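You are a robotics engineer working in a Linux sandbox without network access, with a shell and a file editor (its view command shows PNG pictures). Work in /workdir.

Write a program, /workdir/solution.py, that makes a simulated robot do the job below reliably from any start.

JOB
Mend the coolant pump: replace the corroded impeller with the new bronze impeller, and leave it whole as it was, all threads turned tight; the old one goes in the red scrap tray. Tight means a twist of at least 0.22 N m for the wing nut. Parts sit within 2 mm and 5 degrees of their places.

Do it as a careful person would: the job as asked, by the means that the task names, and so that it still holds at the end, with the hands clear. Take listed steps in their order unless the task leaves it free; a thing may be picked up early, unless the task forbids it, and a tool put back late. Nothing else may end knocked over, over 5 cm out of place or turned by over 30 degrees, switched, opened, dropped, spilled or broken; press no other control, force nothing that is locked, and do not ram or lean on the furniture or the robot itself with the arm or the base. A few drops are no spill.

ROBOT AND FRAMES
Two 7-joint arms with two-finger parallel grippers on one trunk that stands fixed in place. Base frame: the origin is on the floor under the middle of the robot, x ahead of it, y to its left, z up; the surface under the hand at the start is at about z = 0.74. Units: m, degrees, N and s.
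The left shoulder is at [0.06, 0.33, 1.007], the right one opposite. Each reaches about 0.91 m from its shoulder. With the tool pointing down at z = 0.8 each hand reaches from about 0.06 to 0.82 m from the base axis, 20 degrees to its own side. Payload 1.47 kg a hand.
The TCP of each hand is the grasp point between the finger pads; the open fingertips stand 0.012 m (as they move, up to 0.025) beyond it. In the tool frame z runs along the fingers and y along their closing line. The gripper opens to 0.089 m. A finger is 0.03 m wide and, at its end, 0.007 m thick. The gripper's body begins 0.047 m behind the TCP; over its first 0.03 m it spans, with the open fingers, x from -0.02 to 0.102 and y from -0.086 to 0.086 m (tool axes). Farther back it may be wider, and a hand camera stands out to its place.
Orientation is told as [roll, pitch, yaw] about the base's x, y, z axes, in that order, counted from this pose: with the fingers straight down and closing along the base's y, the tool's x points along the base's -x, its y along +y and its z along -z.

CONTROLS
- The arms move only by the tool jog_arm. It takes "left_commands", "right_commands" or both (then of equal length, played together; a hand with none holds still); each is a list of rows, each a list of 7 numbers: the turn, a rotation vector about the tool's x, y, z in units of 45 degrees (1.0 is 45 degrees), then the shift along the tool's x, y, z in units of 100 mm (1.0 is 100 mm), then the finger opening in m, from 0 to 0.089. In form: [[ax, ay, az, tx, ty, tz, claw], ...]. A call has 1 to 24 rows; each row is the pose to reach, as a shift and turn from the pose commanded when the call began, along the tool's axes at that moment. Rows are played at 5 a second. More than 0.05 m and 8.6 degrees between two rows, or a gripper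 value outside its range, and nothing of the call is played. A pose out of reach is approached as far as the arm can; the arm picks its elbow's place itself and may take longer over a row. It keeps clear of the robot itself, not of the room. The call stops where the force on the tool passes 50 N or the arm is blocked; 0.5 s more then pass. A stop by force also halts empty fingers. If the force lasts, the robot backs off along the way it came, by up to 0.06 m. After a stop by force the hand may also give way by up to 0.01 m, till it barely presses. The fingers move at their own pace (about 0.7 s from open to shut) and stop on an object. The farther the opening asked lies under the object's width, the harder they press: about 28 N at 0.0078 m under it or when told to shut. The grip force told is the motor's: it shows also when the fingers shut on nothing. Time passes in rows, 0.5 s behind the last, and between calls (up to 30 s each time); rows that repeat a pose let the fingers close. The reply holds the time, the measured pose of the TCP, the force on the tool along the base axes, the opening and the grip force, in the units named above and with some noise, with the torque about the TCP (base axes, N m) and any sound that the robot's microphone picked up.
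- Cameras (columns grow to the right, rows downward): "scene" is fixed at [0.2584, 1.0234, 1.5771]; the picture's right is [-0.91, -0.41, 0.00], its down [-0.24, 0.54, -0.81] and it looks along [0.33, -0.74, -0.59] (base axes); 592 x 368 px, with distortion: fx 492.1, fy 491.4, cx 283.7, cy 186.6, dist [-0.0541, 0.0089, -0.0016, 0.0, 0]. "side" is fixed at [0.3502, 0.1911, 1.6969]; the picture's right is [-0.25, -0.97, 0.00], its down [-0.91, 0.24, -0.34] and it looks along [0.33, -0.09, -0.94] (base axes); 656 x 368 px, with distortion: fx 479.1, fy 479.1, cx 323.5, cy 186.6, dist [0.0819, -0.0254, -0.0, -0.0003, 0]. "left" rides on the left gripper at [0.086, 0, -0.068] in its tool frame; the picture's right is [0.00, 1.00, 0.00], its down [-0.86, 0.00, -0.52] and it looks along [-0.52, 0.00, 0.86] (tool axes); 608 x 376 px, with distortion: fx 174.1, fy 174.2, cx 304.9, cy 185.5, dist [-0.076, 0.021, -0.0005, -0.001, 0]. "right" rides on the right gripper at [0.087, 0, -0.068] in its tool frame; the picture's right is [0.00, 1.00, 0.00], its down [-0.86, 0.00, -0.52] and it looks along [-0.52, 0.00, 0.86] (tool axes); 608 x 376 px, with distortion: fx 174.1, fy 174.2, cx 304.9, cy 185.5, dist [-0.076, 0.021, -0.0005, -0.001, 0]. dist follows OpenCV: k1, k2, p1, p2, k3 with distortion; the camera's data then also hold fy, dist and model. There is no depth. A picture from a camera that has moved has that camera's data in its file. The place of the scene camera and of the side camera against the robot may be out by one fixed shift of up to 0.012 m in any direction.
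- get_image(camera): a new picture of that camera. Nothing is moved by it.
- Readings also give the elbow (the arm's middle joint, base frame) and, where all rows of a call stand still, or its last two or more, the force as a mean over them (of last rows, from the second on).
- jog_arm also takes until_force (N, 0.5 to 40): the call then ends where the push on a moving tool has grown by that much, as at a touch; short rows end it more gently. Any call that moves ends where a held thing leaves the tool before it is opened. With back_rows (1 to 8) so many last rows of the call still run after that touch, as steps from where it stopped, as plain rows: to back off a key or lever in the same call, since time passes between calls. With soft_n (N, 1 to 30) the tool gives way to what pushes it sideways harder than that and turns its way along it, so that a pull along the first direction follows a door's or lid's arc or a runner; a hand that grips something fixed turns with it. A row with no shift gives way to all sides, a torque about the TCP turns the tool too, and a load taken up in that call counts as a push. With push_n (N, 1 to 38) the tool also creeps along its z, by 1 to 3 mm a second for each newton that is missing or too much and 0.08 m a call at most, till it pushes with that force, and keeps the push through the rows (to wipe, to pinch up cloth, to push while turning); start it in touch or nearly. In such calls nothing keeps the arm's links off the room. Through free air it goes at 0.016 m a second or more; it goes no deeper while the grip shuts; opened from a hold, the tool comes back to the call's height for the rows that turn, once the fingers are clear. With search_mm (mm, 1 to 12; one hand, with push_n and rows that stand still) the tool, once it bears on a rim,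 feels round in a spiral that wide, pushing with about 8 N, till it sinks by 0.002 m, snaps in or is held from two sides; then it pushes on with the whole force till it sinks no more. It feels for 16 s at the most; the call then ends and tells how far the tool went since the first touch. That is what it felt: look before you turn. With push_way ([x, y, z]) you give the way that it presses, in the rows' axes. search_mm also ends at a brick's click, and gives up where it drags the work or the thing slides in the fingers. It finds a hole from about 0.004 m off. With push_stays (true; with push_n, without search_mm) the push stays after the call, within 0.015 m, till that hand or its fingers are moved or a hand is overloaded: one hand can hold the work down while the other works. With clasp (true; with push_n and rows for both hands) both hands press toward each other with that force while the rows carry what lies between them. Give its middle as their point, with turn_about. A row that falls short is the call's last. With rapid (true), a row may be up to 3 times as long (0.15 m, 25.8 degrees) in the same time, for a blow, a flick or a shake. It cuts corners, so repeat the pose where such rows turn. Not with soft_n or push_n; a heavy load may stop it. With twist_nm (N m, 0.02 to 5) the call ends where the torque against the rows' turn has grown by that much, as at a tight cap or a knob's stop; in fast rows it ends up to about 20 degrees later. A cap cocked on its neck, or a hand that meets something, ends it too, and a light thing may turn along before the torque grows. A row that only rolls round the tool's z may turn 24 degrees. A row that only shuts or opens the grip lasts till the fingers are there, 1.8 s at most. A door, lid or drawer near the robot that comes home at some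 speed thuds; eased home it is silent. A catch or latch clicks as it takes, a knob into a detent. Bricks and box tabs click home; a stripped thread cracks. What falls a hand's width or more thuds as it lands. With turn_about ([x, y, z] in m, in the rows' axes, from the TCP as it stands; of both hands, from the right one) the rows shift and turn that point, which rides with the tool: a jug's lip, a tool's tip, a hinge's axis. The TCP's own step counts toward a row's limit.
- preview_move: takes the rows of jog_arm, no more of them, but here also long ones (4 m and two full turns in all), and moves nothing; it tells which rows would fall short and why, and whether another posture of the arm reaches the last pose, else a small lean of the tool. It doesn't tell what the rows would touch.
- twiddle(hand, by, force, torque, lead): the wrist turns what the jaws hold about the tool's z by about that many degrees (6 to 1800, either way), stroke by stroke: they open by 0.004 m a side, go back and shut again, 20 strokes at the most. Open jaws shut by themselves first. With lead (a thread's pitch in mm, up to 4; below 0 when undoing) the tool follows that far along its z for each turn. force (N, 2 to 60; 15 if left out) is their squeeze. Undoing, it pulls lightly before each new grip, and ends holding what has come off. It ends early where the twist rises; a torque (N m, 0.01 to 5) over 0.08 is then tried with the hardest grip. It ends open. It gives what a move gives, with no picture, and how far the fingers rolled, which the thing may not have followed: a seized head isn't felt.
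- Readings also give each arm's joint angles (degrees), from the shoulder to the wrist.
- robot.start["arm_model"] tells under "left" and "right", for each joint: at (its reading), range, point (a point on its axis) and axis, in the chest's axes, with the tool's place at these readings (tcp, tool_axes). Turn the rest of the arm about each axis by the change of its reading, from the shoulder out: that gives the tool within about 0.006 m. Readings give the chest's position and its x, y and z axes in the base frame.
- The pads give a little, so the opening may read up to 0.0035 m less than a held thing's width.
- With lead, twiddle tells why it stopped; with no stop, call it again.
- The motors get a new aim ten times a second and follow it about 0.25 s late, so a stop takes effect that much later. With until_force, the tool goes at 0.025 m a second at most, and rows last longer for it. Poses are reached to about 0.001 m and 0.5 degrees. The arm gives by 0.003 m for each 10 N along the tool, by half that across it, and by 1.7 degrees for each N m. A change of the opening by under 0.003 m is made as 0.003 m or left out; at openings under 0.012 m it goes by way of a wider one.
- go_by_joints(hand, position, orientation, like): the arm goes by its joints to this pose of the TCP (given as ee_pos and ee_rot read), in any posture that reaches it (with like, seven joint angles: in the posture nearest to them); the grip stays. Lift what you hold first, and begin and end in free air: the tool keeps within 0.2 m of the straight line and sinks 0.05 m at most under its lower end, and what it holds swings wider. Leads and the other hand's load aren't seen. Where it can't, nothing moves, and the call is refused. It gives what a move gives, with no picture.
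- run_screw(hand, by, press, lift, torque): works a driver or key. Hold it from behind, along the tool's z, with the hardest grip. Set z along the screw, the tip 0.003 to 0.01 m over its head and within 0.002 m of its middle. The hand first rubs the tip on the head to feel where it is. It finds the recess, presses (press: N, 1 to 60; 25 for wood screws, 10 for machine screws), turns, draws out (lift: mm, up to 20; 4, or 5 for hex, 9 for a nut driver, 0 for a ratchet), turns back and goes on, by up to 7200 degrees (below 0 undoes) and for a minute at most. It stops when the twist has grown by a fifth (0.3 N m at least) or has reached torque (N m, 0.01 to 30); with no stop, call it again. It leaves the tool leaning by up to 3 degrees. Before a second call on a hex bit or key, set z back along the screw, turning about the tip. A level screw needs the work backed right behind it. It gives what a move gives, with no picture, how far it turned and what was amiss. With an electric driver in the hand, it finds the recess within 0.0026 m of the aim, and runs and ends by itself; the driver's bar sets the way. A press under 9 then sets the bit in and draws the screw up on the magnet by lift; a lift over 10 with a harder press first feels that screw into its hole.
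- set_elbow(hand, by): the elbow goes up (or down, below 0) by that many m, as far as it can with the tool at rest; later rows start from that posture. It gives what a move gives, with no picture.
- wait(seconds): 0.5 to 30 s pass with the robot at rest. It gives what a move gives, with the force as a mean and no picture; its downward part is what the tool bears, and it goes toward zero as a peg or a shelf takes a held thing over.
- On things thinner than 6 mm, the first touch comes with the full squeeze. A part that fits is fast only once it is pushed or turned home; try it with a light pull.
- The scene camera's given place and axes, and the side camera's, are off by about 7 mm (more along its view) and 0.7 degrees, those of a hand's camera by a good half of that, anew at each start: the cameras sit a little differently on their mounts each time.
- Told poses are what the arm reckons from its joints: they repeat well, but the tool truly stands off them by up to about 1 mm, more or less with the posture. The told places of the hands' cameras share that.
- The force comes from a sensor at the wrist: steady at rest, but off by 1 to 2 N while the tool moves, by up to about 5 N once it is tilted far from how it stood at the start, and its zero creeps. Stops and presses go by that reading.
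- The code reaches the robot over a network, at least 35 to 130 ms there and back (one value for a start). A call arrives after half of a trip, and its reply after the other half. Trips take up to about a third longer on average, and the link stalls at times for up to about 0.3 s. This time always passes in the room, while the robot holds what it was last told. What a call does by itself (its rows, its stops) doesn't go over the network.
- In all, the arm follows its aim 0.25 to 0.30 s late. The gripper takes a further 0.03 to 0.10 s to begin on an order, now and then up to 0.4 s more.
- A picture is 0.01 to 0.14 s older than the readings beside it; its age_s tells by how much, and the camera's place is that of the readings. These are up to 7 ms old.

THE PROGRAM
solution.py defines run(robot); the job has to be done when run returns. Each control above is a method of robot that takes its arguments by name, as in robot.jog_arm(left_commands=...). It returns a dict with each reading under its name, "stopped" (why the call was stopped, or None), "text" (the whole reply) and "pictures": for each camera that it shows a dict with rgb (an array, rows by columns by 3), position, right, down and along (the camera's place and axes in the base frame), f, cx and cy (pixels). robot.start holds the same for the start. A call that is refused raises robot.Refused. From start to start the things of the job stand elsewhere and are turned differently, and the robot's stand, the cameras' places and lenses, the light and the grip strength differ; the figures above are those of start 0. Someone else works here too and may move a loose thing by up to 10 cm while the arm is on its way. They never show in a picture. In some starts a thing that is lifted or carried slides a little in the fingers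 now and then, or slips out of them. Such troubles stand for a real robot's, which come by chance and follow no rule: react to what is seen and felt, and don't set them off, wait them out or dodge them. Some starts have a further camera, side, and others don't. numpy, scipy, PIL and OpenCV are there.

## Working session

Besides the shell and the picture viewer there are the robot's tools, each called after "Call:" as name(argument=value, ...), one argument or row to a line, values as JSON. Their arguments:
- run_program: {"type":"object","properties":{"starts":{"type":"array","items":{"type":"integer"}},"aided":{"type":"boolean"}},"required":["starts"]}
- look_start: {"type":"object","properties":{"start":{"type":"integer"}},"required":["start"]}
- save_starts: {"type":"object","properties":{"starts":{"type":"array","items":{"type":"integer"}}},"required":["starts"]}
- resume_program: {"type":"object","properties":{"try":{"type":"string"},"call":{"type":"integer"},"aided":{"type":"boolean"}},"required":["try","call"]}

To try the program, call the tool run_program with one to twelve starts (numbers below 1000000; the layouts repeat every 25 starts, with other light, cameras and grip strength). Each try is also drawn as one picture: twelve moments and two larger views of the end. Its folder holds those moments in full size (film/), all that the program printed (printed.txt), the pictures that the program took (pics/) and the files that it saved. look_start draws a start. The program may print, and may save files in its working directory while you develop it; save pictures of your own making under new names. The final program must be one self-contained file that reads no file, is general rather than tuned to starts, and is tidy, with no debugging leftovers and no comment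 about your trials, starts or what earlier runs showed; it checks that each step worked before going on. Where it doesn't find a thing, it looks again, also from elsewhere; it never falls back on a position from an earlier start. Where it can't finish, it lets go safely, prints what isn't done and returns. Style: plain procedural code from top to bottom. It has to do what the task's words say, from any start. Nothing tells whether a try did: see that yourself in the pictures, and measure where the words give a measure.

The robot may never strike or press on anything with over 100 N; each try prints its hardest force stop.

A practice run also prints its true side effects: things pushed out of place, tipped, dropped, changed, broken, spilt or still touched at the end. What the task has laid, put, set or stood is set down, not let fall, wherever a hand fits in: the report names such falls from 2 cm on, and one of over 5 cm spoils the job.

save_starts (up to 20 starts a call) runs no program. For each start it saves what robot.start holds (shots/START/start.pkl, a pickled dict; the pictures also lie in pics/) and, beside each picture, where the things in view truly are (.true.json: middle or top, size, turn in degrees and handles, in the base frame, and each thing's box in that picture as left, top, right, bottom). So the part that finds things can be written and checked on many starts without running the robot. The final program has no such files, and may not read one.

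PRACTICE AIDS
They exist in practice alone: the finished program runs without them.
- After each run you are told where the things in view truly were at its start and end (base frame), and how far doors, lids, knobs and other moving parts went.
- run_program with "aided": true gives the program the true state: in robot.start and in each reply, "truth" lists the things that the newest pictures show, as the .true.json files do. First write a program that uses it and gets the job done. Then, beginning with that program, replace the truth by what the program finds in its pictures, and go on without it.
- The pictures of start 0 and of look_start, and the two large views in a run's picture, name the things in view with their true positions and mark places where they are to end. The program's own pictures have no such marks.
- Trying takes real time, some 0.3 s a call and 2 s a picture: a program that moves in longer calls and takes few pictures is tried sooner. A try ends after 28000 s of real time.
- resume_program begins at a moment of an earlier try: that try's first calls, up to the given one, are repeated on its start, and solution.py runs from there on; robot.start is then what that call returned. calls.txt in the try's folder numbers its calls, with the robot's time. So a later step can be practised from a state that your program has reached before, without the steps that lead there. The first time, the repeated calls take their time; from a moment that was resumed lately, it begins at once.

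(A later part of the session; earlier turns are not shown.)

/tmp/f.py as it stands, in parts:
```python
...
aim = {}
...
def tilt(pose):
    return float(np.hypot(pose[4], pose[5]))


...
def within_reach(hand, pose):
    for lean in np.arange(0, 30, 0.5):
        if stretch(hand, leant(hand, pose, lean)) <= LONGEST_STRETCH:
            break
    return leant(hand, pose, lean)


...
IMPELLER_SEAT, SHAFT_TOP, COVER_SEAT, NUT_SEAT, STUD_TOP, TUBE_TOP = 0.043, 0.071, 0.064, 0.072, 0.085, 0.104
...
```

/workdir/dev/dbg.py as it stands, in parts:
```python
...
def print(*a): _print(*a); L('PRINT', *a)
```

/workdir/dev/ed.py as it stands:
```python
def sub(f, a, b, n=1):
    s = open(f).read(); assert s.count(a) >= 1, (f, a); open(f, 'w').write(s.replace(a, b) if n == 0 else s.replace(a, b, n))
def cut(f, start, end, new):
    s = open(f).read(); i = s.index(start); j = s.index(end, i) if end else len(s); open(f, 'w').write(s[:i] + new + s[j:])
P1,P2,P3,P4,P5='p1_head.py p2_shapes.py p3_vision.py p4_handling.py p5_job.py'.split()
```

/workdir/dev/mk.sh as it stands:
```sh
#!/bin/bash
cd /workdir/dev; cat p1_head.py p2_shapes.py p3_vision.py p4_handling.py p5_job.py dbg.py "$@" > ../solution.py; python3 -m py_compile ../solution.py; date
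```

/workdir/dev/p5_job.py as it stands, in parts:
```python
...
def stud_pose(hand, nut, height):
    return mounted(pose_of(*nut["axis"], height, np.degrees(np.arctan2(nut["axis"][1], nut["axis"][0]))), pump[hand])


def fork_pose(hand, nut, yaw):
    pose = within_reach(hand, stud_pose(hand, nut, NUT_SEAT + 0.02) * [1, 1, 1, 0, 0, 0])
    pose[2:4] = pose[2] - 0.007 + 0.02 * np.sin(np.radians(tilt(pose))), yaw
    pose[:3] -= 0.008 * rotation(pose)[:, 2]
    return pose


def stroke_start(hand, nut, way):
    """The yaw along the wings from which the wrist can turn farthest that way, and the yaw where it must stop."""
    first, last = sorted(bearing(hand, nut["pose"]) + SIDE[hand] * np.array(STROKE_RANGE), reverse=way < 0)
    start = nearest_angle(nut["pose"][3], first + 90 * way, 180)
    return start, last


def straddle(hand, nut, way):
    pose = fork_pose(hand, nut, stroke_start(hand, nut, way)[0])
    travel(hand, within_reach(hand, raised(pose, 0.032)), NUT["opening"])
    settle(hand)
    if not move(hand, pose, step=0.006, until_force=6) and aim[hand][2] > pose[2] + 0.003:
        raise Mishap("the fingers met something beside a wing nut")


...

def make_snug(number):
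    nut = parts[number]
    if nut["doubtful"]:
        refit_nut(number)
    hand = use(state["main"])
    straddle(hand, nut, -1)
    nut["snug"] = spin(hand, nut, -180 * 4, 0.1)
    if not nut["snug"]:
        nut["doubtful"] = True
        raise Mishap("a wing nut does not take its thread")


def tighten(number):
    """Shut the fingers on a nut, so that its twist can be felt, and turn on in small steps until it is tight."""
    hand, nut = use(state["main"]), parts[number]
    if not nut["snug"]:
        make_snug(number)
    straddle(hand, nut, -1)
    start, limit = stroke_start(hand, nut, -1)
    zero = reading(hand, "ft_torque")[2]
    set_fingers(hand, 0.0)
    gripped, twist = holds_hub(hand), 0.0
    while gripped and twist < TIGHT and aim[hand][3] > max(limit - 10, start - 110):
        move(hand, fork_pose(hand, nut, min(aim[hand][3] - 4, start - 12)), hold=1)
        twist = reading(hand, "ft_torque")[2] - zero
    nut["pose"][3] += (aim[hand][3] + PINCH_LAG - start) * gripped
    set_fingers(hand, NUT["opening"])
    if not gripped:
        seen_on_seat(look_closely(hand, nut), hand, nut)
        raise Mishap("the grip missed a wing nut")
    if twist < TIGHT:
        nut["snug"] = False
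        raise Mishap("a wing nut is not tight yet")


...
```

Call:
run_program(
  starts=[143,148,149,150,151,152,153,154,155,156,157,158],
)

```text
start 143: the program ran to its end; ended at 1115 s after 569 calls; force stops 0; side effects: none; picture: runs/043_start143/film.png
truly, at the start (base frame, m): bronze impeller middle [0.516, 0.033, 0.754], turned 150.0 degrees; pump cover middle [0.672, -0.07, 0.824], turned -90.0 degrees; wing nut middle [0.726, -0.07, 0.822], turned -90.0 degrees; wing nut middle [0.627, -0.013, 0.822], turned -90.0 degrees; wing nut middle [0.627, -0.127, 0.822], turned -90.0 degrees; corroded impeller middle [0.66, -0.07, 0.797], turned -90.0 degrees; scrap top [0.683, -0.389, 0.744], turned -76.0 degrees; red scrap tray middle [0.683, -0.389, 0.755], turned -76.0 degrees
truly, at the end (base frame, m): bronze impeller middle [0.66, -0.07, 0.797], turned 150.0 degrees; pump cover middle [0.671, -0.07, 0.824], turned -90.0 degrees; wing nut middle [0.726, -0.07, 0.822], turned 136.0 degrees; wing nut middle [0.627, -0.013, 0.822], turned 146.0 degrees; wing nut middle [0.627, -0.127, 0.822], turned -143.0 degrees; corroded impeller middle [0.682, -0.39, 0.758], turned -107.0 degrees; scrap top [0.683, -0.389, 0.744], turned -76.0 degrees
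the grip missed a wing nut; trying again
the grip missed a wing nut; trying again
the grip missed a wing nut; trying again
the grip missed a wing nut; trying again
the grip missed a wing nut; trying again
the grip missed a wing nut; trying again
the grip missed a wing nut; trying again
the grip missed a wing nut; trying again
the grip missed a wing nut; trying again
the grip missed a wing nut; trying again
the grip missed a wing nut; trying again
the grip missed a wing nut; trying again
Stopped because too many attempts went wrong. Not done: tighten the wing nuts

start 148: the program ran to its end; ended at 925 s after 458 calls; force stops 0; side effects: none; picture: runs/043_start148/film.png
truly, at the start (base frame, m): bronze impeller middle [0.508, 0.199, 0.754], turned -121.0 degrees; pump cover middle [0.621, 0.08, 0.824], turned -90.0 degrees; wing nut middle [0.676, 0.08, 0.822], turned -90.0 degrees; wing nut middle [0.577, 0.137, 0.822], turned -90.0 degrees; wing nut middle [0.577, 0.023, 0.822], turned -90.0 degrees; corroded impeller middle [0.61, 0.08, 0.797], turned -90.0 degrees; scrap top [0.696, -0.2, 0.744], turned -71.0 degrees; red scrap tray middle [0.696, -0.2, 0.755], turned -71.0 degrees
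truly, at the end (base frame, m): bronze impeller middle [0.61, 0.08, 0.797], turned 149.0 degrees; pump cover middle [0.622, 0.08, 0.824], turned -91.0 degrees; wing nut middle [0.676, 0.08, 0.822], turned 154.0 degrees; wing nut middle [0.577, 0.137, 0.822], turned 78.0 degrees; wing nut middle [0.577, 0.023, 0.822], turned 170.0 degrees; corroded impeller middle [0.696, -0.199, 0.758], turned -92.0 degrees; scrap top [0.696, -0.2, 0.744], turned -71.0 degrees
The pump is mended.

start 149: the program ran to its end; ended at 1007 s after 487 calls; force stops 0; side effects: none; picture: runs/043_start149/film.png
truly, at the start (base frame, m): bronze impeller middle [0.672, 0.3, 0.754], turned 103.0 degrees; pump cover middle [0.621, 0.08, 0.824], turned -90.0 degrees; wing nut middle [0.676, 0.08, 0.822], turned -90.0 degrees; wing nut middle [0.577, 0.137, 0.822], turned -90.0 degrees; wing nut middle [0.577, 0.023, 0.822], turned -90.0 degrees; corroded impeller middle [0.61, 0.08, 0.797], turned -90.0 degrees; scrap top [0.531, -0.19, 0.744], turned -53.0 degrees; red scrap tray middle [0.531, -0.19, 0.755], turned -53.0 degrees
truly, at the end (base frame, m): bronze impeller middle [0.61, 0.081, 0.797], turned 90.0 degrees; pump cover middle [0.621, 0.081, 0.824], turned -90.0 degrees; wing nut middle [0.676, 0.08, 0.822], turned 149.0 degrees; wing nut middle [0.577, 0.137, 0.822], turned -99.0 degrees; wing nut middle [0.577, 0.023, 0.822], turned 174.0 degrees; corroded impeller middle [0.531, -0.189, 0.758], turned -134.0 degrees; scrap top [0.531, -0.19, 0.744], turned -53.0 degrees; red scrap tray middle [0.531, -0.19, 0.755], turned -53.0 degrees
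the wing nut slipped out of the fingers; trying again
The pump is mended.

start 150: the program ran to its end; ended at 913 s after 451 calls; force stops 0; side effects: none; picture: runs/043_start150/film.png
truly, at the start (base frame, m): bronze impeller middle [0.711, 0.372, 0.754], turned -107.0 degrees; pump cover middle [0.671, 0.13, 0.824], turned -90.0 degrees; wing nut middle [0.726, 0.13, 0.822], turned -90.0 degrees; wing nut middle [0.627, 0.187, 0.822], turned -90.0 degrees; wing nut middle [0.627, 0.073, 0.822], turned -90.0 degrees; corroded impeller middle [0.66, 0.13, 0.797], turned -90.0 degrees; scrap top [0.677, -0.083, 0.744], turned -102.0 degrees; red scrap tray middle [0.677, -0.083, 0.755], turned -102.0 degrees
truly, at the end (base frame, m): bronze impeller middle [0.66, 0.13, 0.797], turned -150.0 degrees; pump cover middle [0.672, 0.13, 0.824], turned -90.0 degrees; wing nut middle [0.726, 0.13, 0.822], turned 160.0 degrees; wing nut middle [0.627, 0.187, 0.822], turned 84.0 degrees; wing nut middle [0.627, 0.073, 0.822], turned 174.0 degrees; corroded impeller middle [0.681, -0.084, 0.758], turned -112.0 degrees; scrap top [0.677, -0.083, 0.744], turned -102.0 degrees
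The pump is mended.

start 151: the program ran to its end; ended at 1039 s after 523 calls; force stops 0; side effects: none; picture: runs/043_start151/film.png
truly, at the start (base frame, m): bronze impeller middle [0.637, 0.302, 0.754], turned -11.0 degrees; pump cover middle [0.671, 0.13, 0.824], turned -90.0 degrees; wing nut middle [0.726, 0.13, 0.822], turned -90.0 degrees; wing nut middle [0.627, 0.187, 0.822], turned -90.0 degrees; wing nut middle [0.627, 0.073, 0.822], turned -90.0 degrees; corroded impeller middle [0.66, 0.13, 0.797], turned -90.0 degrees; scrap top [0.589, -0.033, 0.744], turned -83.0 degrees; red scrap tray middle [0.589, -0.033, 0.755], turned -83.0 degrees
truly, at the end (base frame, m): bronze impeller middle [0.66, 0.13, 0.797], turned -30.0 degrees; pump cover middle [0.672, 0.13, 0.824], turned -90.0 degrees; wing nut middle [0.726, 0.13, 0.822], turned 158.0 degrees; wing nut middle [0.627, 0.187, 0.822], turned 85.0 degrees; wing nut middle [0.627, 0.073, 0.822], turned 178.0 degrees; corroded impeller middle [0.593, -0.033, 0.758], turned -115.0 degrees; scrap top [0.589, -0.033, 0.744], turned -83.0 degrees
the cover slipped out of the fingers; trying again
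the cover slipped out of the fingers; trying again
the cover slipped out of the fingers; trying again
The pump is mended.

start 152: the program ran to its end; ended at 949 s after 460 calls; force stops 0; side effects: none; picture: runs/043_start152/film.png
truly, at the start (base frame, m): bronze impeller middle [0.612, 0.16, 0.754], turned -44.0 degrees; pump cover middle [0.622, -0.02, 0.824], turned -90.0 degrees; wing nut middle [0.676, -0.02, 0.822], turned -90.0 degrees; wing nut middle [0.577, 0.037, 0.822], turned -90.0 degrees; wing nut middle [0.577, -0.077, 0.822], turned -90.0 degrees; corroded impeller middle [0.61, -0.02, 0.797], turned -90.0 degrees; scrap top [0.71, -0.244, 0.744], turned -96.0 degrees; red scrap tray middle [0.71, -0.244, 0.755], turned -96.0 degrees
truly, at the end (base frame, m): bronze impeller middle [0.61, -0.02, 0.797], turned -30.0 degrees; pump cover middle [0.622, -0.02, 0.824], turned -89.0 degrees; wing nut middle [0.676, -0.02, 0.822], turned 129.0 degrees; wing nut middle [0.577, 0.037, 0.822], turned 112.0 degrees; wing nut middle [0.577, -0.077, 0.822], turned -153.0 degrees; corroded impeller middle [0.714, -0.245, 0.758], turned -97.0 degrees; scrap top [0.71, -0.244, 0.744], turned -96.0 degrees
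The pump is mended.

start 153: the program ran to its end; ended at 988 s after 483 calls; force stops 0; side effects: none; picture: runs/043_start153/film.png
truly, at the start (base frame, m): bronze impeller middle [0.527, 0.133, 0.754], turned -95.0 degrees; pump cover middle [0.671, -0.07, 0.824], turned -90.0 degrees; wing nut middle [0.726, -0.07, 0.822], turned -90.0 degrees; wing nut middle [0.627, -0.013, 0.822], turned -90.0 degrees; wing nut middle [0.627, -0.127, 0.822], turned -90.0 degrees; corroded impeller middle [0.66, -0.07, 0.797], turned -90.0 degrees; scrap top [0.688, -0.252, 0.744], turned -95.0 degrees
truly, at the end (base frame, m): bronze impeller middle [0.66, -0.07, 0.797], turned -149.0 degrees; pump cover middle [0.672, -0.07, 0.824], turned -90.0 degrees; wing nut middle [0.726, -0.07, 0.822], turned -4.0 degrees; wing nut middle [0.627, -0.013, 0.822], turned 117.0 degrees; wing nut middle [0.627, -0.127, 0.822], turned -156.0 degrees; corroded impeller middle [0.689, -0.253, 0.758], turned -96.0 degrees; scrap top [0.688, -0.252, 0.744], turned -95.0 degrees
the wing nut slipped out of the fingers; trying again
The pump is mended.

start 154: the program ran to its end; ended at 920 s after 450 calls; force stops 0; side effects: none; picture: runs/043_start154/film.png
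truly, at the start (base frame, m): bronze impeller middle [0.737, -0.015, 0.754], turned -109.0 degrees; pump cover middle [0.622, -0.07, 0.824], turned -90.0 degrees; wing nut middle [0.676, -0.07, 0.822], turned -90.0 degrees; wing nut middle [0.577, -0.013, 0.822], turned -90.0 degrees; wing nut middle [0.577, -0.127, 0.822], turned -90.0 degrees; corroded impeller middle [0.61, -0.07, 0.797], turned -90.0 degrees; scrap top [0.638, -0.288, 0.744], turned -114.0 degrees; red scrap tray middle [0.638, -0.288, 0.755], turned -114.0 degrees
truly, at the end (base frame, m): bronze impeller middle [0.61, -0.07, 0.797], turned 29.0 degrees; pump cover middle [0.622, -0.07, 0.824], turned -90.0 degrees; wing nut middle [0.676, -0.07, 0.822], turned 129.0 degrees; wing nut middle [0.577, -0.013, 0.822], turned 113.0 degrees; wing nut middle [0.577, -0.127, 0.822], turned -148.0 degrees; corroded impeller middle [0.639, -0.288, 0.758], turned -94.0 degrees; scrap top [0.638, -0.288, 0.744], turned -114.0 degrees
The pump is mended.

start 155: the program ran to its end; ended at 957 s after 452 calls; force stops 0; side effects: none; picture: runs/043_start155/film.png
truly, at the start (base frame, m): bronze impeller middle [0.706, 0.14, 0.754], turned -150.0 degrees; pump cover middle [0.672, -0.02, 0.824], turned -90.0 degrees; wing nut middle [0.726, -0.02, 0.822], turned -90.0 degrees; wing nut middle [0.627, 0.037, 0.822], turned -90.0 degrees; wing nut middle [0.627, -0.077, 0.822], turned -90.0 degrees; corroded impeller middle [0.66, -0.02, 0.797], turned -90.0 degrees; scrap top [0.681, -0.258, 0.744], turned -78.0 degrees; red scrap tray middle [0.681, -0.258, 0.755], turned -78.0 degrees
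truly, at the end (base frame, m): bronze impeller middle [0.66, -0.02, 0.797], turned -150.0 degrees; pump cover middle [0.672, -0.019, 0.824], turned -90.0 degrees; wing nut middle [0.726, -0.02, 0.822], turned 135.0 degrees; wing nut middle [0.627, 0.037, 0.822], turned 116.0 degrees; wing nut middle [0.627, -0.077, 0.822], turned -146.0 degrees; corroded impeller middle [0.682, -0.258, 0.758], turned -99.0 degrees; scrap top [0.681, -0.258, 0.744], turned -78.0 degrees
The pump is mended.

start 156: the program ran to its end; ended at 935 s after 457 calls; force stops 0; side effects: none; picture: runs/043_start156/film.png
truly, at the start (base frame, m): bronze impeller middle [0.725, -0.04, 0.754], turned -110.0 degrees; pump cover middle [0.622, -0.02, 0.824], turned -90.0 degrees; wing nut middle [0.676, -0.02, 0.822], turned -90.0 degrees; wing nut middle [0.577, 0.037, 0.822], turned -90.0 degrees; wing nut middle [0.577, -0.077, 0.822], turned -90.0 degrees; corroded impeller middle [0.61, -0.02, 0.797], turned -90.0 degrees; scrap top [0.612, -0.251, 0.744], turned -101.0 degrees; red scrap tray middle [0.612, -0.251, 0.755], turned -101.0 degrees
truly, at the end (base frame, m): bronze impeller middle [0.61, -0.02, 0.797], turned 29.0 degrees; pump cover middle [0.621, -0.019, 0.824], turned -90.0 degrees; wing nut middle [0.676, -0.02, 0.822], turned 122.0 degrees; wing nut middle [0.577, 0.037, 0.822], turned 115.0 degrees; wing nut middle [0.577, -0.077, 0.822], turned -146.0 degrees; corroded impeller middle [0.615, -0.252, 0.758], turned -92.0 degrees; scrap top [0.612, -0.251, 0.744], turned -101.0 degrees; red scrap tray middle [0.612, -0.251, 0.755], turned -101.0 degrees
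The pump is mended.

start 157: the program ran to its end; ended at 916 s after 456 calls; force stops 0; side effects: none; picture: runs/043_start157/film.png
truly, at the start (base frame, m): bronze impeller middle [0.68, 0.21, 0.754], turned -72.0 degrees; pump cover middle [0.621, 0.08, 0.824], turned -90.0 degrees; wing nut middle [0.676, 0.08, 0.822], turned -90.0 degrees; wing nut middle [0.577, 0.137, 0.822], turned -90.0 degrees; wing nut middle [0.577, 0.023, 0.822], turned -90.0 degrees; corroded impeller middle [0.61, 0.08, 0.797], turned -90.0 degrees; scrap top [0.607, -0.238, 0.744], turned -67.0 degrees; red scrap tray middle [0.607, -0.238, 0.755], turned -67.0 degrees
truly, at the end (base frame, m): bronze impeller middle [0.61, 0.08, 0.797], turned -90.0 degrees; pump cover middle [0.622, 0.08, 0.824], turned -90.0 degrees; wing nut middle [0.676, 0.08, 0.822], turned 148.0 degrees; wing nut middle [0.577, 0.137, 0.822], turned 83.0 degrees; wing nut middle [0.577, 0.023, 0.822], turned 180.0 degrees; corroded impeller middle [0.607, -0.238, 0.758], turned -97.0 degrees; scrap top [0.607, -0.238, 0.744], turned -67.0 degrees; red scrap tray middle [0.607, -0.238, 0.755], turned -67.0 degrees
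The pump is mended.

start 158: the program ran to its end; ended at 923 s after 456 calls; force stops 0; side effects: none; picture: runs/043_start158/film.png
truly, at the start (base frame, m): bronze impeller middle [0.423, 0.23, 0.754], turned 29.0 degrees; pump cover middle [0.621, 0.08, 0.824], turned -90.0 degrees; wing nut middle [0.676, 0.08, 0.822], turned -90.0 degrees; wing nut middle [0.577, 0.137, 0.822], turned -90.0 degrees; wing nut middle [0.577, 0.023, 0.822], turned -90.0 degrees; corroded impeller middle [0.61, 0.08, 0.797], turned -90.0 degrees; scrap top [0.64, -0.2, 0.744], turned -81.0 degrees; red scrap tray middle [0.64, -0.2, 0.755], turned -81.0 degrees
truly, at the end (base frame, m): bronze impeller middle [0.61, 0.08, 0.797], turned 30.0 degrees; pump cover middle [0.621, 0.08, 0.824], turned -90.0 degrees; wing nut middle [0.676, 0.08, 0.822], turned 156.0 degrees; wing nut middle [0.577, 0.137, 0.822], turned 73.0 degrees; wing nut middle [0.577, 0.023, 0.822], turned 172.0 degrees; corroded impeller middle [0.64, -0.2, 0.758], turned -91.0 degrees; scrap top [0.64, -0.2, 0.744], turned -81.0 degrees
The pump is mended.
```

```bash
cd /workdir/runs; grep -v -E " look " 043_start143/log.txt | sed -n '/STEP make_snug/,$p' | grep -v -E "RECOVER|PRINT" | head -44 | cut -c1-170; grep -h "fingers 0.000" 04[0123]_start*/log.txt | awk '$6+0>0 || 1' | python3 -c "
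import sys,re,numpy as np
R=[]
for l in sys.stdin:
    m=re.search(r'^ *([\d.]+) .*0.000 (l|r) \[([-\d.]+) ([-\d.]+) ([-\d.]+)\|([-\d.]+) ([-\d.]+) ([-\d.]+)\] F \[(.*?)\] T .* o ([\d.]+)',l)
    t,h,x,y,z,yaw,a,b,F,o=m.groups()
    if float(t)>780 and float(z)>810: R.append((h,round(float(x)/50)*50,float(z),float(o),np.hypot(float(a),float(b)),*eval(F)))
import collections
G=collections.defaultdict(list)
for r in R: G[r[:2]].append(r[2:])
for k,v in sorted(G.items()):
    v=np.array(v); print(k,len(v),'z',v[:,0].min(),np.median(v[:,0]),v[:,0].max(),'miss',(v[:,1]<0.0125).sum(),'lean',v[:,2].max().round(1),'Fz',v[:,5].min(),v[:,5].max())
"
```

```text
 836.3 #347 STEP make_snug
 843.5 #353    !! jog_arm ['stopped in row 10 (right hand): the torque grew by the amount asked; the commanded pose is now the measured one']
 848.9 #355   fingers 0.046 r [725.2 -69.7 818.4|-228.3 0.5 -1.6] F [-0.9, 0.3, -0.4] T [-0.02, -0.14, 0.0] o 0.0464 0.0
 848.9 #355   spin -720 (0.1,) -> True turned -91 wing -45 
 848.9 #355       r [725.2 -69.7 818.4|-228.3 0.5 -1.6] F [-0.9, 0.3, -0.4] T [-0.02, -0.14, 0.0] o 0.0464 0.0
 848.9 #355 STEP make_snug
 856.4 #362    !! jog_arm ['stopped in row 8 (right hand): the torque grew by the amount asked; the commanded pose is now the measured one']
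 861.4 #364   fingers 0.046 r [625.3 -12.9 816.9|-206.6 0.0 0.2] F [-1.0, 0.2, -0.1] T [0.01, -0.14, 0.0] o 0.046 0.1
 861.4 #364   spin -720 (0.1,) -> True turned -49 wing -24 
 861.4 #364       r [625.3 -12.9 816.9|-206.6 0.0 0.2] F [-1.0, 0.2, -0.1] T [0.01, -0.14, 0.0] o 0.046 0.1
 861.4 #364 STEP make_snug
 869.4 #371    !! jog_arm ['stopped in row 9 (right hand): the torque grew by the amount asked; the commanded pose is now the measured one']
 874.2 #373   fingers 0.046 r [624.9 -127.6 816.3|-143.0 0.0 0.1] F [-1.0, 0.2, -0.3] T [0.0, -0.16, 0.0] o 0.0456 0.0
 874.2 #373   spin -720 (0.1,) -> True turned -75 wing 41 
 874.2 #373       r [624.9 -127.6 816.3|-143.0 0.0 0.1] F [-1.0, 0.2, -0.3] T [0.0, -0.16, 0.0] o 0.0456 0.0
 874.2 #373 STEP tighten
 883.0 #380   fingers 0.000 r [725.4 -70.0 820.7|-45.3 0.8 -1.8] F [-1.4, -0.3, 2.8] T [-0.05, -0.11, 0.01] o 0.0072 27.6
 884.3 #381   fingers 0.046 r [725.3 -69.3 818.4|-45.3 0.8 -1.8] F [-1.1, 0.2, -0.4] T [0.01, -0.16, -0.01] o 0.046 0.1
 893.9 #391      fit wing nut [724.5 -69.7 809.7|-43.5 0.3 -0.7] d [-0.5 -0.3 -2.7] q 0.67 
 893.9 #391      fit wing nut [724.9 -69.7 812.9|-34.7 0.5 -0.6] d [-0.  -0.2 -3.3] q 0.37 
 893.9 #391      fit wing nut [725.4 -69.5 819.1|-27.9 -0.0 1.0] d [ 0.5 -0.1 -0.7] q 0.25 
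 902.5 #396   fingers 0.000 r [725.4 -70.0 820.7|-43.4 0.5 -1.8] F [-2.8, -0.6, 3.0] T [-0.08, -0.06, -0.02] o 0.0072 28.4
 904.2 #397   fingers 0.046 r [725.4 -70.0 820.7|-43.4 0.5 -1.8] F [-1.1, -0.1, -0.6] T [0.03, -0.15, 0.0] o 0.0456 0.1
 913.9 #407      fit wing nut [724.5 -69.6 809.5|-44.5 -0.3 -0.6] d [-0.5 -0.1 -2.9] q 0.70 
 913.9 #407      fit wing nut [724.7 -70.1 812.2|-37.3 0.6 -0.3] d [-0.2 -0.6 -4. ] q 0.35 
 913.9 #407      fit wing nut [725.3 -69.4 819.3|-27.8 0.1 1.1] d [ 0.4  0.  -0.6] q 0.22 
 922.5 #412   fingers 0.000 r [725.4 -69.8 821.2|-44.5 0.4 -1.7] F [-2.4, -1.5, 3.4] T [-0.14, 0.05, -0.01] o 0.0065 28.1
 924.8 #413   fingers 0.046 r [725.3 -69.8 821.2|-44.5 0.4 -1.6] F [-0.8, 0.0, -0.4] T [0.02, -0.12, -0.01] o 0.0464 0.1
 934.0 #423      fit wing nut [724.5 -69.7 809.6|-44.2 0.0 -0.4] d [-0.5 -0.3 -2.8] q 0.66 
 934.0 #423      fit wing nut [724.7 -69.8 813.2|-34.9 0.6 -0.5] d [-0.2 -0.4 -3. ] q 0.33 
 934.0 #423      fit wing nut [725.4 -69.4 819.6|-27.2 -0.0 1.1] d [ 0.5  0.1 -0.3] q 0.23 
 942.7 #428   fingers 0.000 r [725.3 -69.7 821.0|-44.2 0.5 -1.8] F [-1.0, -0.4, 3.1] T [-0.08, 0.04, -0.03] o 0.0068 28.1
 944.0 #429   fingers 0.046 r [725.1 -69.7 817.7|-44.2 0.5 -1.8] F [-0.8, 0.0, -0.3] T [0.02, -0.12, -0.01] o 0.0456 0.0
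 953.8 #439      fit wing nut [724.5 -69.6 809.9|-43.8 0.4 -0.5] d [-0.5 -0.2 -2.5] q 0.65 
 953.8 #439      fit wing nut [724.9 -70.0 812.4|-37.4 1.1 0.1] d [-0.  -0.6 -3.8] q 0.40 
 953.8 #439      fit wing nut [725.5 -69.4 819.4|-28.4 -0.0 1.0] d [ 0.6  0.  -0.4] q 0.28 
 962.3 #444   fingers 0.000 r [725.0 -69.4 820.6|-43.9 0.6 -1.8] F [0.6, 0.3, 2.5] T [-0.05, 0.0, -0.01] o 0.0072 28.2
 963.6 #445   fingers 0.046 r [725.2 -69.0 817.8|-43.9 0.6 -1.8] F [-0.6, 0.0, -0.2] T [0.02, -0.08, 0.0] o 0.0456 0.2
 972.9 #455      fit wing nut [724.4 -69.7 810.0|-44.1 0.3 -0.6] d [-0.5 -0.3 -2.4] q 0.67 
 972.9 #455      fit wing nut [724.7 -69.9 813.2|-35.0 1.0 -0.7] d [-0.2 -0.4 -3. ] q 0.33 
 972.9 #455      fit wing nut [725.5 -69.5 819.8|-27.8 -0.0 0.8] d [ 0.6 -0.  -0.1] q 0.29 
 981.9 #460   fingers 0.000 r [725.2 -69.8 820.8|-44.2 0.4 -1.7] F [-1.5, -0.4, 3.3] T [-0.13, 0.05, -0.04] o 0.0068 27.9
 983.2 #461   fingers 0.046 r [725.0 -69.1 818.0|-44.2 0.9 -1.8] F [-0.6, 0.0, 0.0] T [0.02, -0.08, -0.01] o 0.0464 0.1
 992.8 #471      fit wing nut [724.5 -69.6 809.5|-44.0 0.2 -0.8] d [-0.4 -0.2 -2.9] q 0.67 
('l', 600) 80 z 815.9 816.8 817.9 miss 0 lean 0.4 Fz -0.6 1.2
('l', 650) 35 z 815.7 816.9 817.9 miss 0 lean 0.4 Fz -0.7 1.2
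('l', 700) 37 z 816.2 816.8 818.2 miss 0 lean 0.4 Fz -1.4 1.0
('l', 750) 16 z 815.7 817.3 818.9 miss 0 lean 5.1 Fz -0.6 0.6
('r', 600) 44 z 816.2 817.0 818.2 miss 0 lean 0.3 Fz -1.1 1.6
('r', 650) 28 z 816.1 817.1 818.6 miss 0 lean 0.3 Fz -1.4 1.4
('r', 700) 26 z 816.5 817.2 821.9 miss 4 lean 2.0 Fz -0.8 5.2
('r', 750) 23 z 817.0 818.7 823.8 miss 9 lean 6.2 Fz -1.2 5.1
```

```bash
cd /workdir/dev; python3 - <<'EOF'
exec(open('ed.py').read())
sub(P5, '''def fork_pose(hand, nut, yaw):
    pose = within_reach(hand, stud_pose(hand, nut, NUT_SEAT + 0.02) * [1, 1, 1, 0, 0, 0])
    pose[2:4] = pose[2] - 0.007 + 0.02 * np.sin(np.radians(tilt(pose))), yaw
''', '''def fork_pose(hand, nut, yaw, deeper=0.0):
    pose = within_reach(hand, stud_pose(hand, nut, NUT_SEAT + 0.02) * [1, 1, 1, 0, 0, 0])
    pose[2:4] = pose[2] - 0.007 - deeper + 0.02 * np.sin(np.radians(tilt(pose))), yaw
''')
sub(P5, '''def straddle(hand, nut, way):
    pose = fork_pose(hand, nut, stroke_start(hand, nut, way)[0])
''', '''def straddle(hand, nut, way, deeper=0.0):
    pose = fork_pose(hand, nut, stroke_start(hand, nut, way)[0], deeper)
''')
sub(P5, '''        make_snug(number)
    straddle(hand, nut, -1)
    start, limit''', '''        make_snug(number)
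    deeper = nut.get("deeper", 0.0015)
    straddle(hand, nut, -1, deeper)
    start, limit''')
sub(P5, "min(aim[hand][3] - 4, start - 12)), hold=1)", "min(aim[hand][3] - 4, start - 12), deeper), hold=1)")
sub(P5, '''    if not gripped:
        seen_on_seat''', '''    if not gripped:
        nut["deeper"] = min(deeper + 0.001, 0.0045)
        seen_on_seat''')
EOF
./mk.sh; cp p?_*.py bak8; cd ../runs; grep -v -E " look |  fit" 043_start151/log.txt | grep -B3 -A4 "PRINT the" | cut -c1-170
```

```text
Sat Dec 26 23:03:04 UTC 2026
 466.5 #212   located cover True [508.3 368.2 740.1|29.9 -0.1 -0.0] 
 471.5 #215   fingers 0.000 l [507.9 367.8 756.0|44.8 -0.1 -0.1] F [-0.3, -0.1, 0.1] T [0.1, 0.17, 0.03] o 0.0424 28.1
 472.6 #217    !! jog_arm ['stopped in row 2 (left hand): the held thing left the tool; the commanded pose is now the measured one']
 474.1 #217 PRINT the cover slipped out of the fingers; trying again
 474.1 #217 RECOVER [0.0096, 0.0299] []
 474.1 #218    !! jog_arm ['stopped in row 1 (left hand): the held thing left the tool; the commanded pose is now the measured one']
 475.8 #219   fingers 0.046 l [507.9 368.1 790.9|44.9 -0.1 -0.2] F [0.1, -0.1, 0.1] T [0.0, 0.05, 0.01] o 0.046 0.0
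 487.0 #231   FOUND cover [511.5 366.0 739.7|31.2 -0.0 -0.1] True 
--
 501.7 #235   located cover True [511.6 365.8 739.8|31.2 -0.1 -0.1] 
 506.2 #238   fingers 0.000 l [511.3 365.6 755.8|44.5 0.1 -0.1] F [0.4, 0.2, 0.1] T [-0.07, 0.02, 0.03] o 0.0429 28.1
 507.3 #240    !! jog_arm ['stopped in row 2 (left hand): the held thing left the tool; the commanded pose is now the measured one']
 508.6 #240 PRINT the cover slipped out of the fingers; trying again
 508.6 #240 RECOVER [0.0096, 0.0299] []
 511.0 #242   fingers 0.046 l [511.3 365.4 791.0|44.5 0.1 -0.1] F [0.1, -0.1, -0.3] T [-0.02, 0.04, 0.01] o 0.046 0.1
 521.6 #254   FOUND cover [511.4 364.6 740.0|29.5 -0.1 -0.2] True 
 521.6 #254   plan cover [511.4 364.6 740.0|29.5 -0.1 -0.2] ('left', '[511.4 364.6 756.0|44.4 -0.1 -0.2]', '[660.7 130.3 820.0|15.3 0.0 0.0]') cpu 0.1
 535.8 #258   located cover True [511.6 364.8 739.9|29.5 -0.1 -0.1] 
 541.0 #261   fingers 0.000 l [511.2 364.9 756.2|44.2 -0.2 -0.1] F [0.4, -0.1, -0.1] T [0.05, 0.07, 0.0] o 0.0424 27.8
 542.0 #263    !! jog_arm ['stopped in row 2 (left hand): the held thing left the tool; the commanded pose is now the measured one']
 543.2 #263 PRINT the cover slipped out of the fingers; trying again
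 543.2 #263 RECOVER [0.0133, 0.0299] []
 545.5 #265   fingers 0.046 l [511.7 364.5 790.7|44.2 -0.1 -0.1] F [-0.2, 0.0, 0.1] T [-0.01, -0.02, 0.02] o 0.0455 0.1
 556.1 #277   FOUND cover [512.3 364.6 739.8|29.3 -0.1 -0.1] True 
 556.1 #277   plan cover [512.3 364.6 739.8|29.3 -0.1 -0.1] ('left', '[512.2 364.6 755.8|44.4 -0.1 -0.1]', '[660.7 130.3 820.0|15.5 0.0 0.0]') cpu 0.1
```

Call:
run_program(
  starts=[143,159,160,161,162,163,164,165,166,167,168,172],
)

```text
start 143: the program ran to its end; ended at 966 s after 457 calls; force stops 0; side effects: none; picture: runs/044_start143/film.png
truly, at the start (base frame, m): bronze impeller middle [0.516, 0.033, 0.754], turned 150.0 degrees; pump cover middle [0.672, -0.07, 0.824], turned -90.0 degrees; wing nut middle [0.726, -0.07, 0.822], turned -90.0 degrees; wing nut middle [0.627, -0.013, 0.822], turned -90.0 degrees; wing nut middle [0.627, -0.127, 0.822], turned -90.0 degrees; corroded impeller middle [0.66, -0.07, 0.797], turned -90.0 degrees; scrap top [0.683, -0.389, 0.744], turned -76.0 degrees; red scrap tray middle [0.683, -0.389, 0.755], turned -76.0 degrees
truly, at the end (base frame, m): bronze impeller middle [0.66, -0.07, 0.797], turned 150.0 degrees; pump cover middle [0.672, -0.07, 0.824], turned -90.0 degrees; wing nut middle [0.726, -0.07, 0.822], turned 111.0 degrees; wing nut middle [0.627, -0.013, 0.822], turned 116.0 degrees; wing nut middle [0.627, -0.127, 0.822], turned -156.0 degrees; corroded impeller middle [0.682, -0.389, 0.758], turned -106.0 degrees; scrap top [0.683, -0.389, 0.744], turned -76.0 degrees
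The pump is mended.

start 159: the program ran to its end; ended at 949 s after 468 calls; force stops 0; side effects: none; picture: runs/044_start159/film.png
truly, at the start (base frame, m): bronze impeller middle [0.59, 0.204, 0.754], turned -75.0 degrees; pump cover middle [0.621, 0.03, 0.824], turned -90.0 degrees; wing nut middle [0.676, 0.03, 0.822], turned -90.0 degrees; wing nut middle [0.577, 0.087, 0.822], turned -90.0 degrees; wing nut middle [0.577, -0.027, 0.822], turned -90.0 degrees; corroded impeller middle [0.61, 0.03, 0.797], turned -90.0 degrees; scrap top [0.651, -0.287, 0.744], turned -79.0 degrees; red scrap tray middle [0.651, -0.287, 0.755], turned -79.0 degrees
truly, at the end (base frame, m): bronze impeller middle [0.61, 0.031, 0.797], turned -90.0 degrees; pump cover middle [0.621, 0.031, 0.824], turned -90.0 degrees; wing nut middle [0.676, 0.03, 0.822], turned 154.0 degrees; wing nut middle [0.577, 0.087, 0.822], turned 60.0 degrees; wing nut middle [0.577, -0.027, 0.822], turned 176.0 degrees; corroded impeller middle [0.651, -0.287, 0.758], turned -99.0 degrees; scrap top [0.651, -0.287, 0.744], turned -79.0 degrees
The pump is mended.

start 160: the program ran to its end; ended at 953 s after 454 calls; force stops 0; side effects: none; picture: runs/044_start160/film.png
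truly, at the start (base frame, m): bronze impeller middle [0.595, 0.103, 0.754], turned 59.0 degrees; pump cover middle [0.622, -0.07, 0.824], turned -90.0 degrees; wing nut middle [0.676, -0.07, 0.822], turned -90.0 degrees; wing nut middle [0.577, -0.013, 0.822], turned -90.0 degrees; wing nut middle [0.577, -0.127, 0.822], turned -90.0 degrees; corroded impeller middle [0.61, -0.07, 0.797], turned -90.0 degrees; scrap top [0.601, -0.283, 0.744], turned -62.0 degrees; red scrap tray middle [0.601, -0.283, 0.755], turned -62.0 degrees
truly, at the end (base frame, m): bronze impeller middle [0.61, -0.069, 0.797], turned 30.0 degrees; pump cover middle [0.621, -0.07, 0.824], turned -90.0 degrees; wing nut middle [0.676, -0.07, 0.822], turned 131.0 degrees; wing nut middle [0.577, -0.013, 0.822], turned 118.0 degrees; wing nut middle [0.577, -0.127, 0.822], turned -145.0 degrees; corroded impeller middle [0.601, -0.284, 0.758], turned -93.0 degrees; scrap top [0.601, -0.283, 0.744], turned -62.0 degrees; red scrap tray middle [0.601, -0.283, 0.755], turned -62.0 degrees
The pump is mended.

start 161: the program ran to its end; ended at 951 s after 454 calls; force stops 0; side effects: none; picture: runs/044_start161/film.png
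truly, at the start (base frame, m): bronze impeller middle [0.71, 0.232, 0.754], turned 53.0 degrees; pump cover middle [0.621, 0.08, 0.824], turned -90.0 degrees; wing nut middle [0.676, 0.08, 0.822], turned -90.0 degrees; wing nut middle [0.577, 0.137, 0.822], turned -90.0 degrees; wing nut middle [0.577, 0.023, 0.822], turned -90.0 degrees; corroded impeller middle [0.61, 0.08, 0.797], turned -90.0 degrees; scrap top [0.534, -0.203, 0.744], turned -105.0 degrees; red scrap tray middle [0.534, -0.203, 0.755], turned -105.0 degrees
truly, at the end (base frame, m): bronze impeller middle [0.61, 0.08, 0.797], turned 31.0 degrees; pump cover middle [0.622, 0.08, 0.824], turned -90.0 degrees; wing nut middle [0.676, 0.08, 0.822], turned 159.0 degrees; wing nut middle [0.577, 0.137, 0.822], turned 29.0 degrees; wing nut middle [0.577, 0.023, 0.822], turned 173.0 degrees; corroded impeller middle [0.537, -0.204, 0.758], turned -126.0 degrees; scrap top [0.534, -0.203, 0.744], turned -105.0 degrees; red scrap tray middle [0.534, -0.203, 0.755], turned -105.0 degrees
The pump is mended.

start 162: the program ran to its end; ended at 927 s after 455 calls; force stops 0; side effects: none; picture: runs/044_start162/film.png
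truly, at the start (base frame, m): bronze impeller middle [0.816, 0.27, 0.754], turned -81.0 degrees; pump cover middle [0.671, 0.08, 0.824], turned -90.0 degrees; wing nut middle [0.726, 0.08, 0.822], turned -90.0 degrees; wing nut middle [0.627, 0.137, 0.822], turned -90.0 degrees; wing nut middle [0.627, 0.023, 0.822], turned -90.0 degrees; corroded impeller middle [0.66, 0.08, 0.797], turned -90.0 degrees; scrap top [0.556, -0.115, 0.744], turned -61.0 degrees; red scrap tray middle [0.556, -0.115, 0.755], turned -61.0 degrees
truly, at the end (base frame, m): bronze impeller middle [0.66, 0.08, 0.797], turned 150.0 degrees; pump cover middle [0.672, 0.08, 0.824], turned -90.0 degrees; wing nut middle [0.726, 0.08, 0.822], turned 151.0 degrees; wing nut middle [0.627, 0.137, 0.822], turned 83.0 degrees; wing nut middle [0.627, 0.023, 0.822], turned 173.0 degrees; corroded impeller middle [0.556, -0.115, 0.758], turned -119.0 degrees; scrap top [0.556, -0.115, 0.744], turned -61.0 degrees
The pump is mended.

start 163: the program ran to its end; ended at 916 s after 455 calls; force stops 0; side effects: none; picture: runs/044_start163/film.png
truly, at the start (base frame, m): bronze impeller middle [0.63, 0.234, 0.754], turned 111.0 degrees; pump cover middle [0.621, 0.03, 0.824], turned -90.0 degrees; wing nut middle [0.676, 0.03, 0.822], turned -90.0 degrees; wing nut middle [0.577, 0.087, 0.822], turned -90.0 degrees; wing nut middle [0.577, -0.027, 0.822], turned -90.0 degrees; corroded impeller middle [0.61, 0.03, 0.797], turned -90.0 degrees; scrap top [0.508, -0.192, 0.744], turned -84.0 degrees; red scrap tray middle [0.508, -0.192, 0.755], turned -84.0 degrees
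truly, at the end (base frame, m): bronze impeller middle [0.61, 0.03, 0.797], turned 90.0 degrees; pump cover middle [0.621, 0.029, 0.824], turned -90.0 degrees; wing nut middle [0.676, 0.03, 0.822], turned 152.0 degrees; wing nut middle [0.577, 0.087, 0.822], turned 96.0 degrees; wing nut middle [0.577, -0.027, 0.822], turned 170.0 degrees; corroded impeller middle [0.512, -0.192, 0.758], turned -123.0 degrees; scrap top [0.508, -0.192, 0.744], turned -84.0 degrees; red scrap tray middle [0.508, -0.192, 0.755], turned -84.0 degrees
The pump is mended.

start 164: the program ran to its end; ended at 911 s after 455 calls; force stops 0; side effects: none; picture: runs/044_start164/film.png
truly, at the start (base frame, m): bronze impeller middle [0.763, 0.21, 0.754], turned 147.0 degrees; pump cover middle [0.671, 0.03, 0.824], turned -90.0 degrees; wing nut middle [0.726, 0.03, 0.822], turned -90.0 degrees; wing nut middle [0.627, 0.087, 0.822], turned -90.0 degrees; wing nut middle [0.627, -0.027, 0.822], turned -90.0 degrees; corroded impeller middle [0.66, 0.03, 0.797], turned -90.0 degrees; scrap top [0.61, -0.188, 0.744], turned -83.0 degrees; red scrap tray middle [0.61, -0.188, 0.755], turned -83.0 degrees
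truly, at the end (base frame, m): bronze impeller middle [0.66, 0.03, 0.797], turned 150.0 degrees; pump cover middle [0.671, 0.03, 0.824], turned -90.0 degrees; wing nut middle [0.726, 0.03, 0.822], turned 156.0 degrees; wing nut middle [0.627, 0.087, 0.822], turned 75.0 degrees; wing nut middle [0.627, -0.027, 0.822], turned 174.0 degrees; corroded impeller middle [0.612, -0.188, 0.758], turned -82.0 degrees; scrap top [0.61, -0.188, 0.744], turned -83.0 degrees
The pump is mended.

start 165: the program ran to its end; ended at 957 s after 467 calls; force stops 0; side effects: none; picture: runs/044_start165/film.png
truly, at the start (base frame, m): bronze impeller middle [0.476, 0.366, 0.754], turned -99.0 degrees; pump cover middle [0.621, 0.13, 0.824], turned -90.0 degrees; wing nut middle [0.676, 0.13, 0.822], turned -90.0 degrees; wing nut middle [0.577, 0.187, 0.822], turned -90.0 degrees; wing nut middle [0.577, 0.073, 0.822], turned -90.0 degrees; corroded impeller middle [0.61, 0.13, 0.797], turned -90.0 degrees; scrap top [0.539, -0.156, 0.744], turned -75.0 degrees; red scrap tray middle [0.539, -0.156, 0.755], turned -75.0 degrees
truly, at the end (base frame, m): bronze impeller middle [0.61, 0.13, 0.797], turned -150.0 degrees; pump cover middle [0.622, 0.13, 0.824], turned -90.0 degrees; wing nut middle [0.676, 0.13, 0.822], turned 162.0 degrees; wing nut middle [0.577, 0.187, 0.822], turned 90.0 degrees; wing nut middle [0.577, 0.073, 0.822], turned 173.0 degrees; corroded impeller middle [0.539, -0.155, 0.758], turned -124.0 degrees; scrap top [0.539, -0.156, 0.744], turned -75.0 degrees; red scrap tray middle [0.539, -0.156, 0.755], turned -75.0 degrees
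The pump is mended.

start 166: the program ran to its end; ended at 1027 s after 503 calls; force stops 0; side effects: none; picture: runs/044_start166/film.png
truly, at the start (base frame, m): bronze impeller middle [0.766, 0.278, 0.754], turned 38.0 degrees; pump cover middle [0.621, -0.02, 0.824], turned -90.0 degrees; wing nut middle [0.676, -0.02, 0.822], turned -90.0 degrees; wing nut middle [0.577, 0.037, 0.822], turned -90.0 degrees; wing nut middle [0.577, -0.077, 0.822], turned -90.0 degrees; corroded impeller middle [0.61, -0.02, 0.797], turned -90.0 degrees; scrap top [0.6, -0.287, 0.744], turned -121.0 degrees
truly, at the end (base frame, m): bronze impeller middle [0.61, -0.02, 0.797], turned 31.0 degrees; pump cover middle [0.622, -0.02, 0.824], turned -90.0 degrees; wing nut middle [0.676, -0.02, 0.822], turned 135.0 degrees; wing nut middle [0.577, 0.037, 0.822], turned 120.0 degrees; wing nut middle [0.577, -0.077, 0.822], turned -153.0 degrees; corroded impeller middle [0.604, -0.29, 0.758], turned -101.0 degrees; scrap top [0.6, -0.287, 0.744], turned -121.0 degrees; red scrap tray middle [0.6, -0.287, 0.755], turned -121.0 degrees
the wing nut slipped out of the fingers; trying again
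a wing nut sits askew in the fingers; trying again
The pump is mended.

start 167: the program ran to its end; ended at 931 s after 457 calls; force stops 0; side effects: none; picture: runs/044_start167/film.png
truly, at the start (base frame, m): bronze impeller middle [0.596, 0.279, 0.754], turned -94.0 degrees; pump cover middle [0.621, 0.03, 0.824], turned -90.0 degrees; wing nut middle [0.676, 0.03, 0.822], turned -90.0 degrees; wing nut middle [0.577, 0.087, 0.822], turned -90.0 degrees; wing nut middle [0.577, -0.027, 0.822], turned -90.0 degrees; corroded impeller middle [0.61, 0.03, 0.797], turned -90.0 degrees; scrap top [0.527, -0.212, 0.744], turned -117.0 degrees; red scrap tray middle [0.527, -0.212, 0.755], turned -117.0 degrees
truly, at the end (base frame, m): bronze impeller middle [0.61, 0.03, 0.797], turned -91.0 degrees; pump cover middle [0.622, 0.03, 0.824], turned -90.0 degrees; wing nut middle [0.676, 0.03, 0.822], turned 148.0 degrees; wing nut middle [0.577, 0.087, 0.822], turned 77.0 degrees; wing nut middle [0.577, -0.027, 0.822], turned 175.0 degrees; corroded impeller middle [0.532, -0.214, 0.758], turned -127.0 degrees; scrap top [0.527, -0.212, 0.744], turned -117.0 degrees; red scrap tray middle [0.527, -0.212, 0.755], turned -117.0 degrees
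The pump is mended.

start 168: the program ran to its end; ended at 918 s after 449 calls; force stops 0; side effects: none; picture: runs/044_start168/film.png
truly, at the start (base frame, m): bronze impeller middle [0.516, 0.033, 0.754], turned 150.0 degrees; pump cover middle [0.672, -0.07, 0.824], turned -90.0 degrees; wing nut middle [0.726, -0.07, 0.822], turned -90.0 degrees; wing nut middle [0.627, -0.013, 0.822], turned -90.0 degrees; wing nut middle [0.627, -0.127, 0.822], turned -90.0 degrees; corroded impeller middle [0.66, -0.07, 0.797], turned -90.0 degrees; scrap top [0.683, -0.389, 0.744], turned -76.0 degrees
truly, at the end (base frame, m): bronze impeller middle [0.66, -0.07, 0.797], turned 150.0 degrees; pump cover middle [0.672, -0.07, 0.824], turned -90.0 degrees; wing nut middle [0.726, -0.07, 0.822], turned -2.0 degrees; wing nut middle [0.627, -0.013, 0.822], turned 115.0 degrees; wing nut middle [0.627, -0.127, 0.822], turned -157.0 degrees; corroded impeller middle [0.683, -0.389, 0.758], turned -106.0 degrees; scrap top [0.683, -0.389, 0.744], turned -76.0 degrees
The pump is mended.

start 172: the program ran to its end; ended at 936 s after 451 calls; force stops 0; side effects: none; picture: runs/044_start172/film.png
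truly, at the start (base frame, m): bronze impeller middle [0.614, 0.125, 0.754], turned -105.0 degrees; pump cover middle [0.672, -0.07, 0.824], turned -90.0 degrees; wing nut middle [0.726, -0.07, 0.822], turned -90.0 degrees; wing nut middle [0.627, -0.013, 0.822], turned -90.0 degrees; wing nut middle [0.627, -0.127, 0.822], turned -90.0 degrees; corroded impeller middle [0.66, -0.07, 0.797], turned -90.0 degrees; scrap top [0.671, -0.372, 0.744], turned -101.0 degrees; red scrap tray middle [0.671, -0.372, 0.755], turned -101.0 degrees
truly, at the end (base frame, m): bronze impeller middle [0.66, -0.07, 0.797], turned -150.0 degrees; pump cover middle [0.672, -0.07, 0.824], turned -90.0 degrees; wing nut middle [0.726, -0.07, 0.822], turned -11.0 degrees; wing nut middle [0.627, -0.013, 0.822], turned 116.0 degrees; wing nut middle [0.627, -0.127, 0.822], turned -151.0 degrees; corroded impeller middle [0.673, -0.373, 0.758], turned -101.0 degrees; scrap top [0.671, -0.372, 0.744], turned -101.0 degrees
The pump is mended.
```

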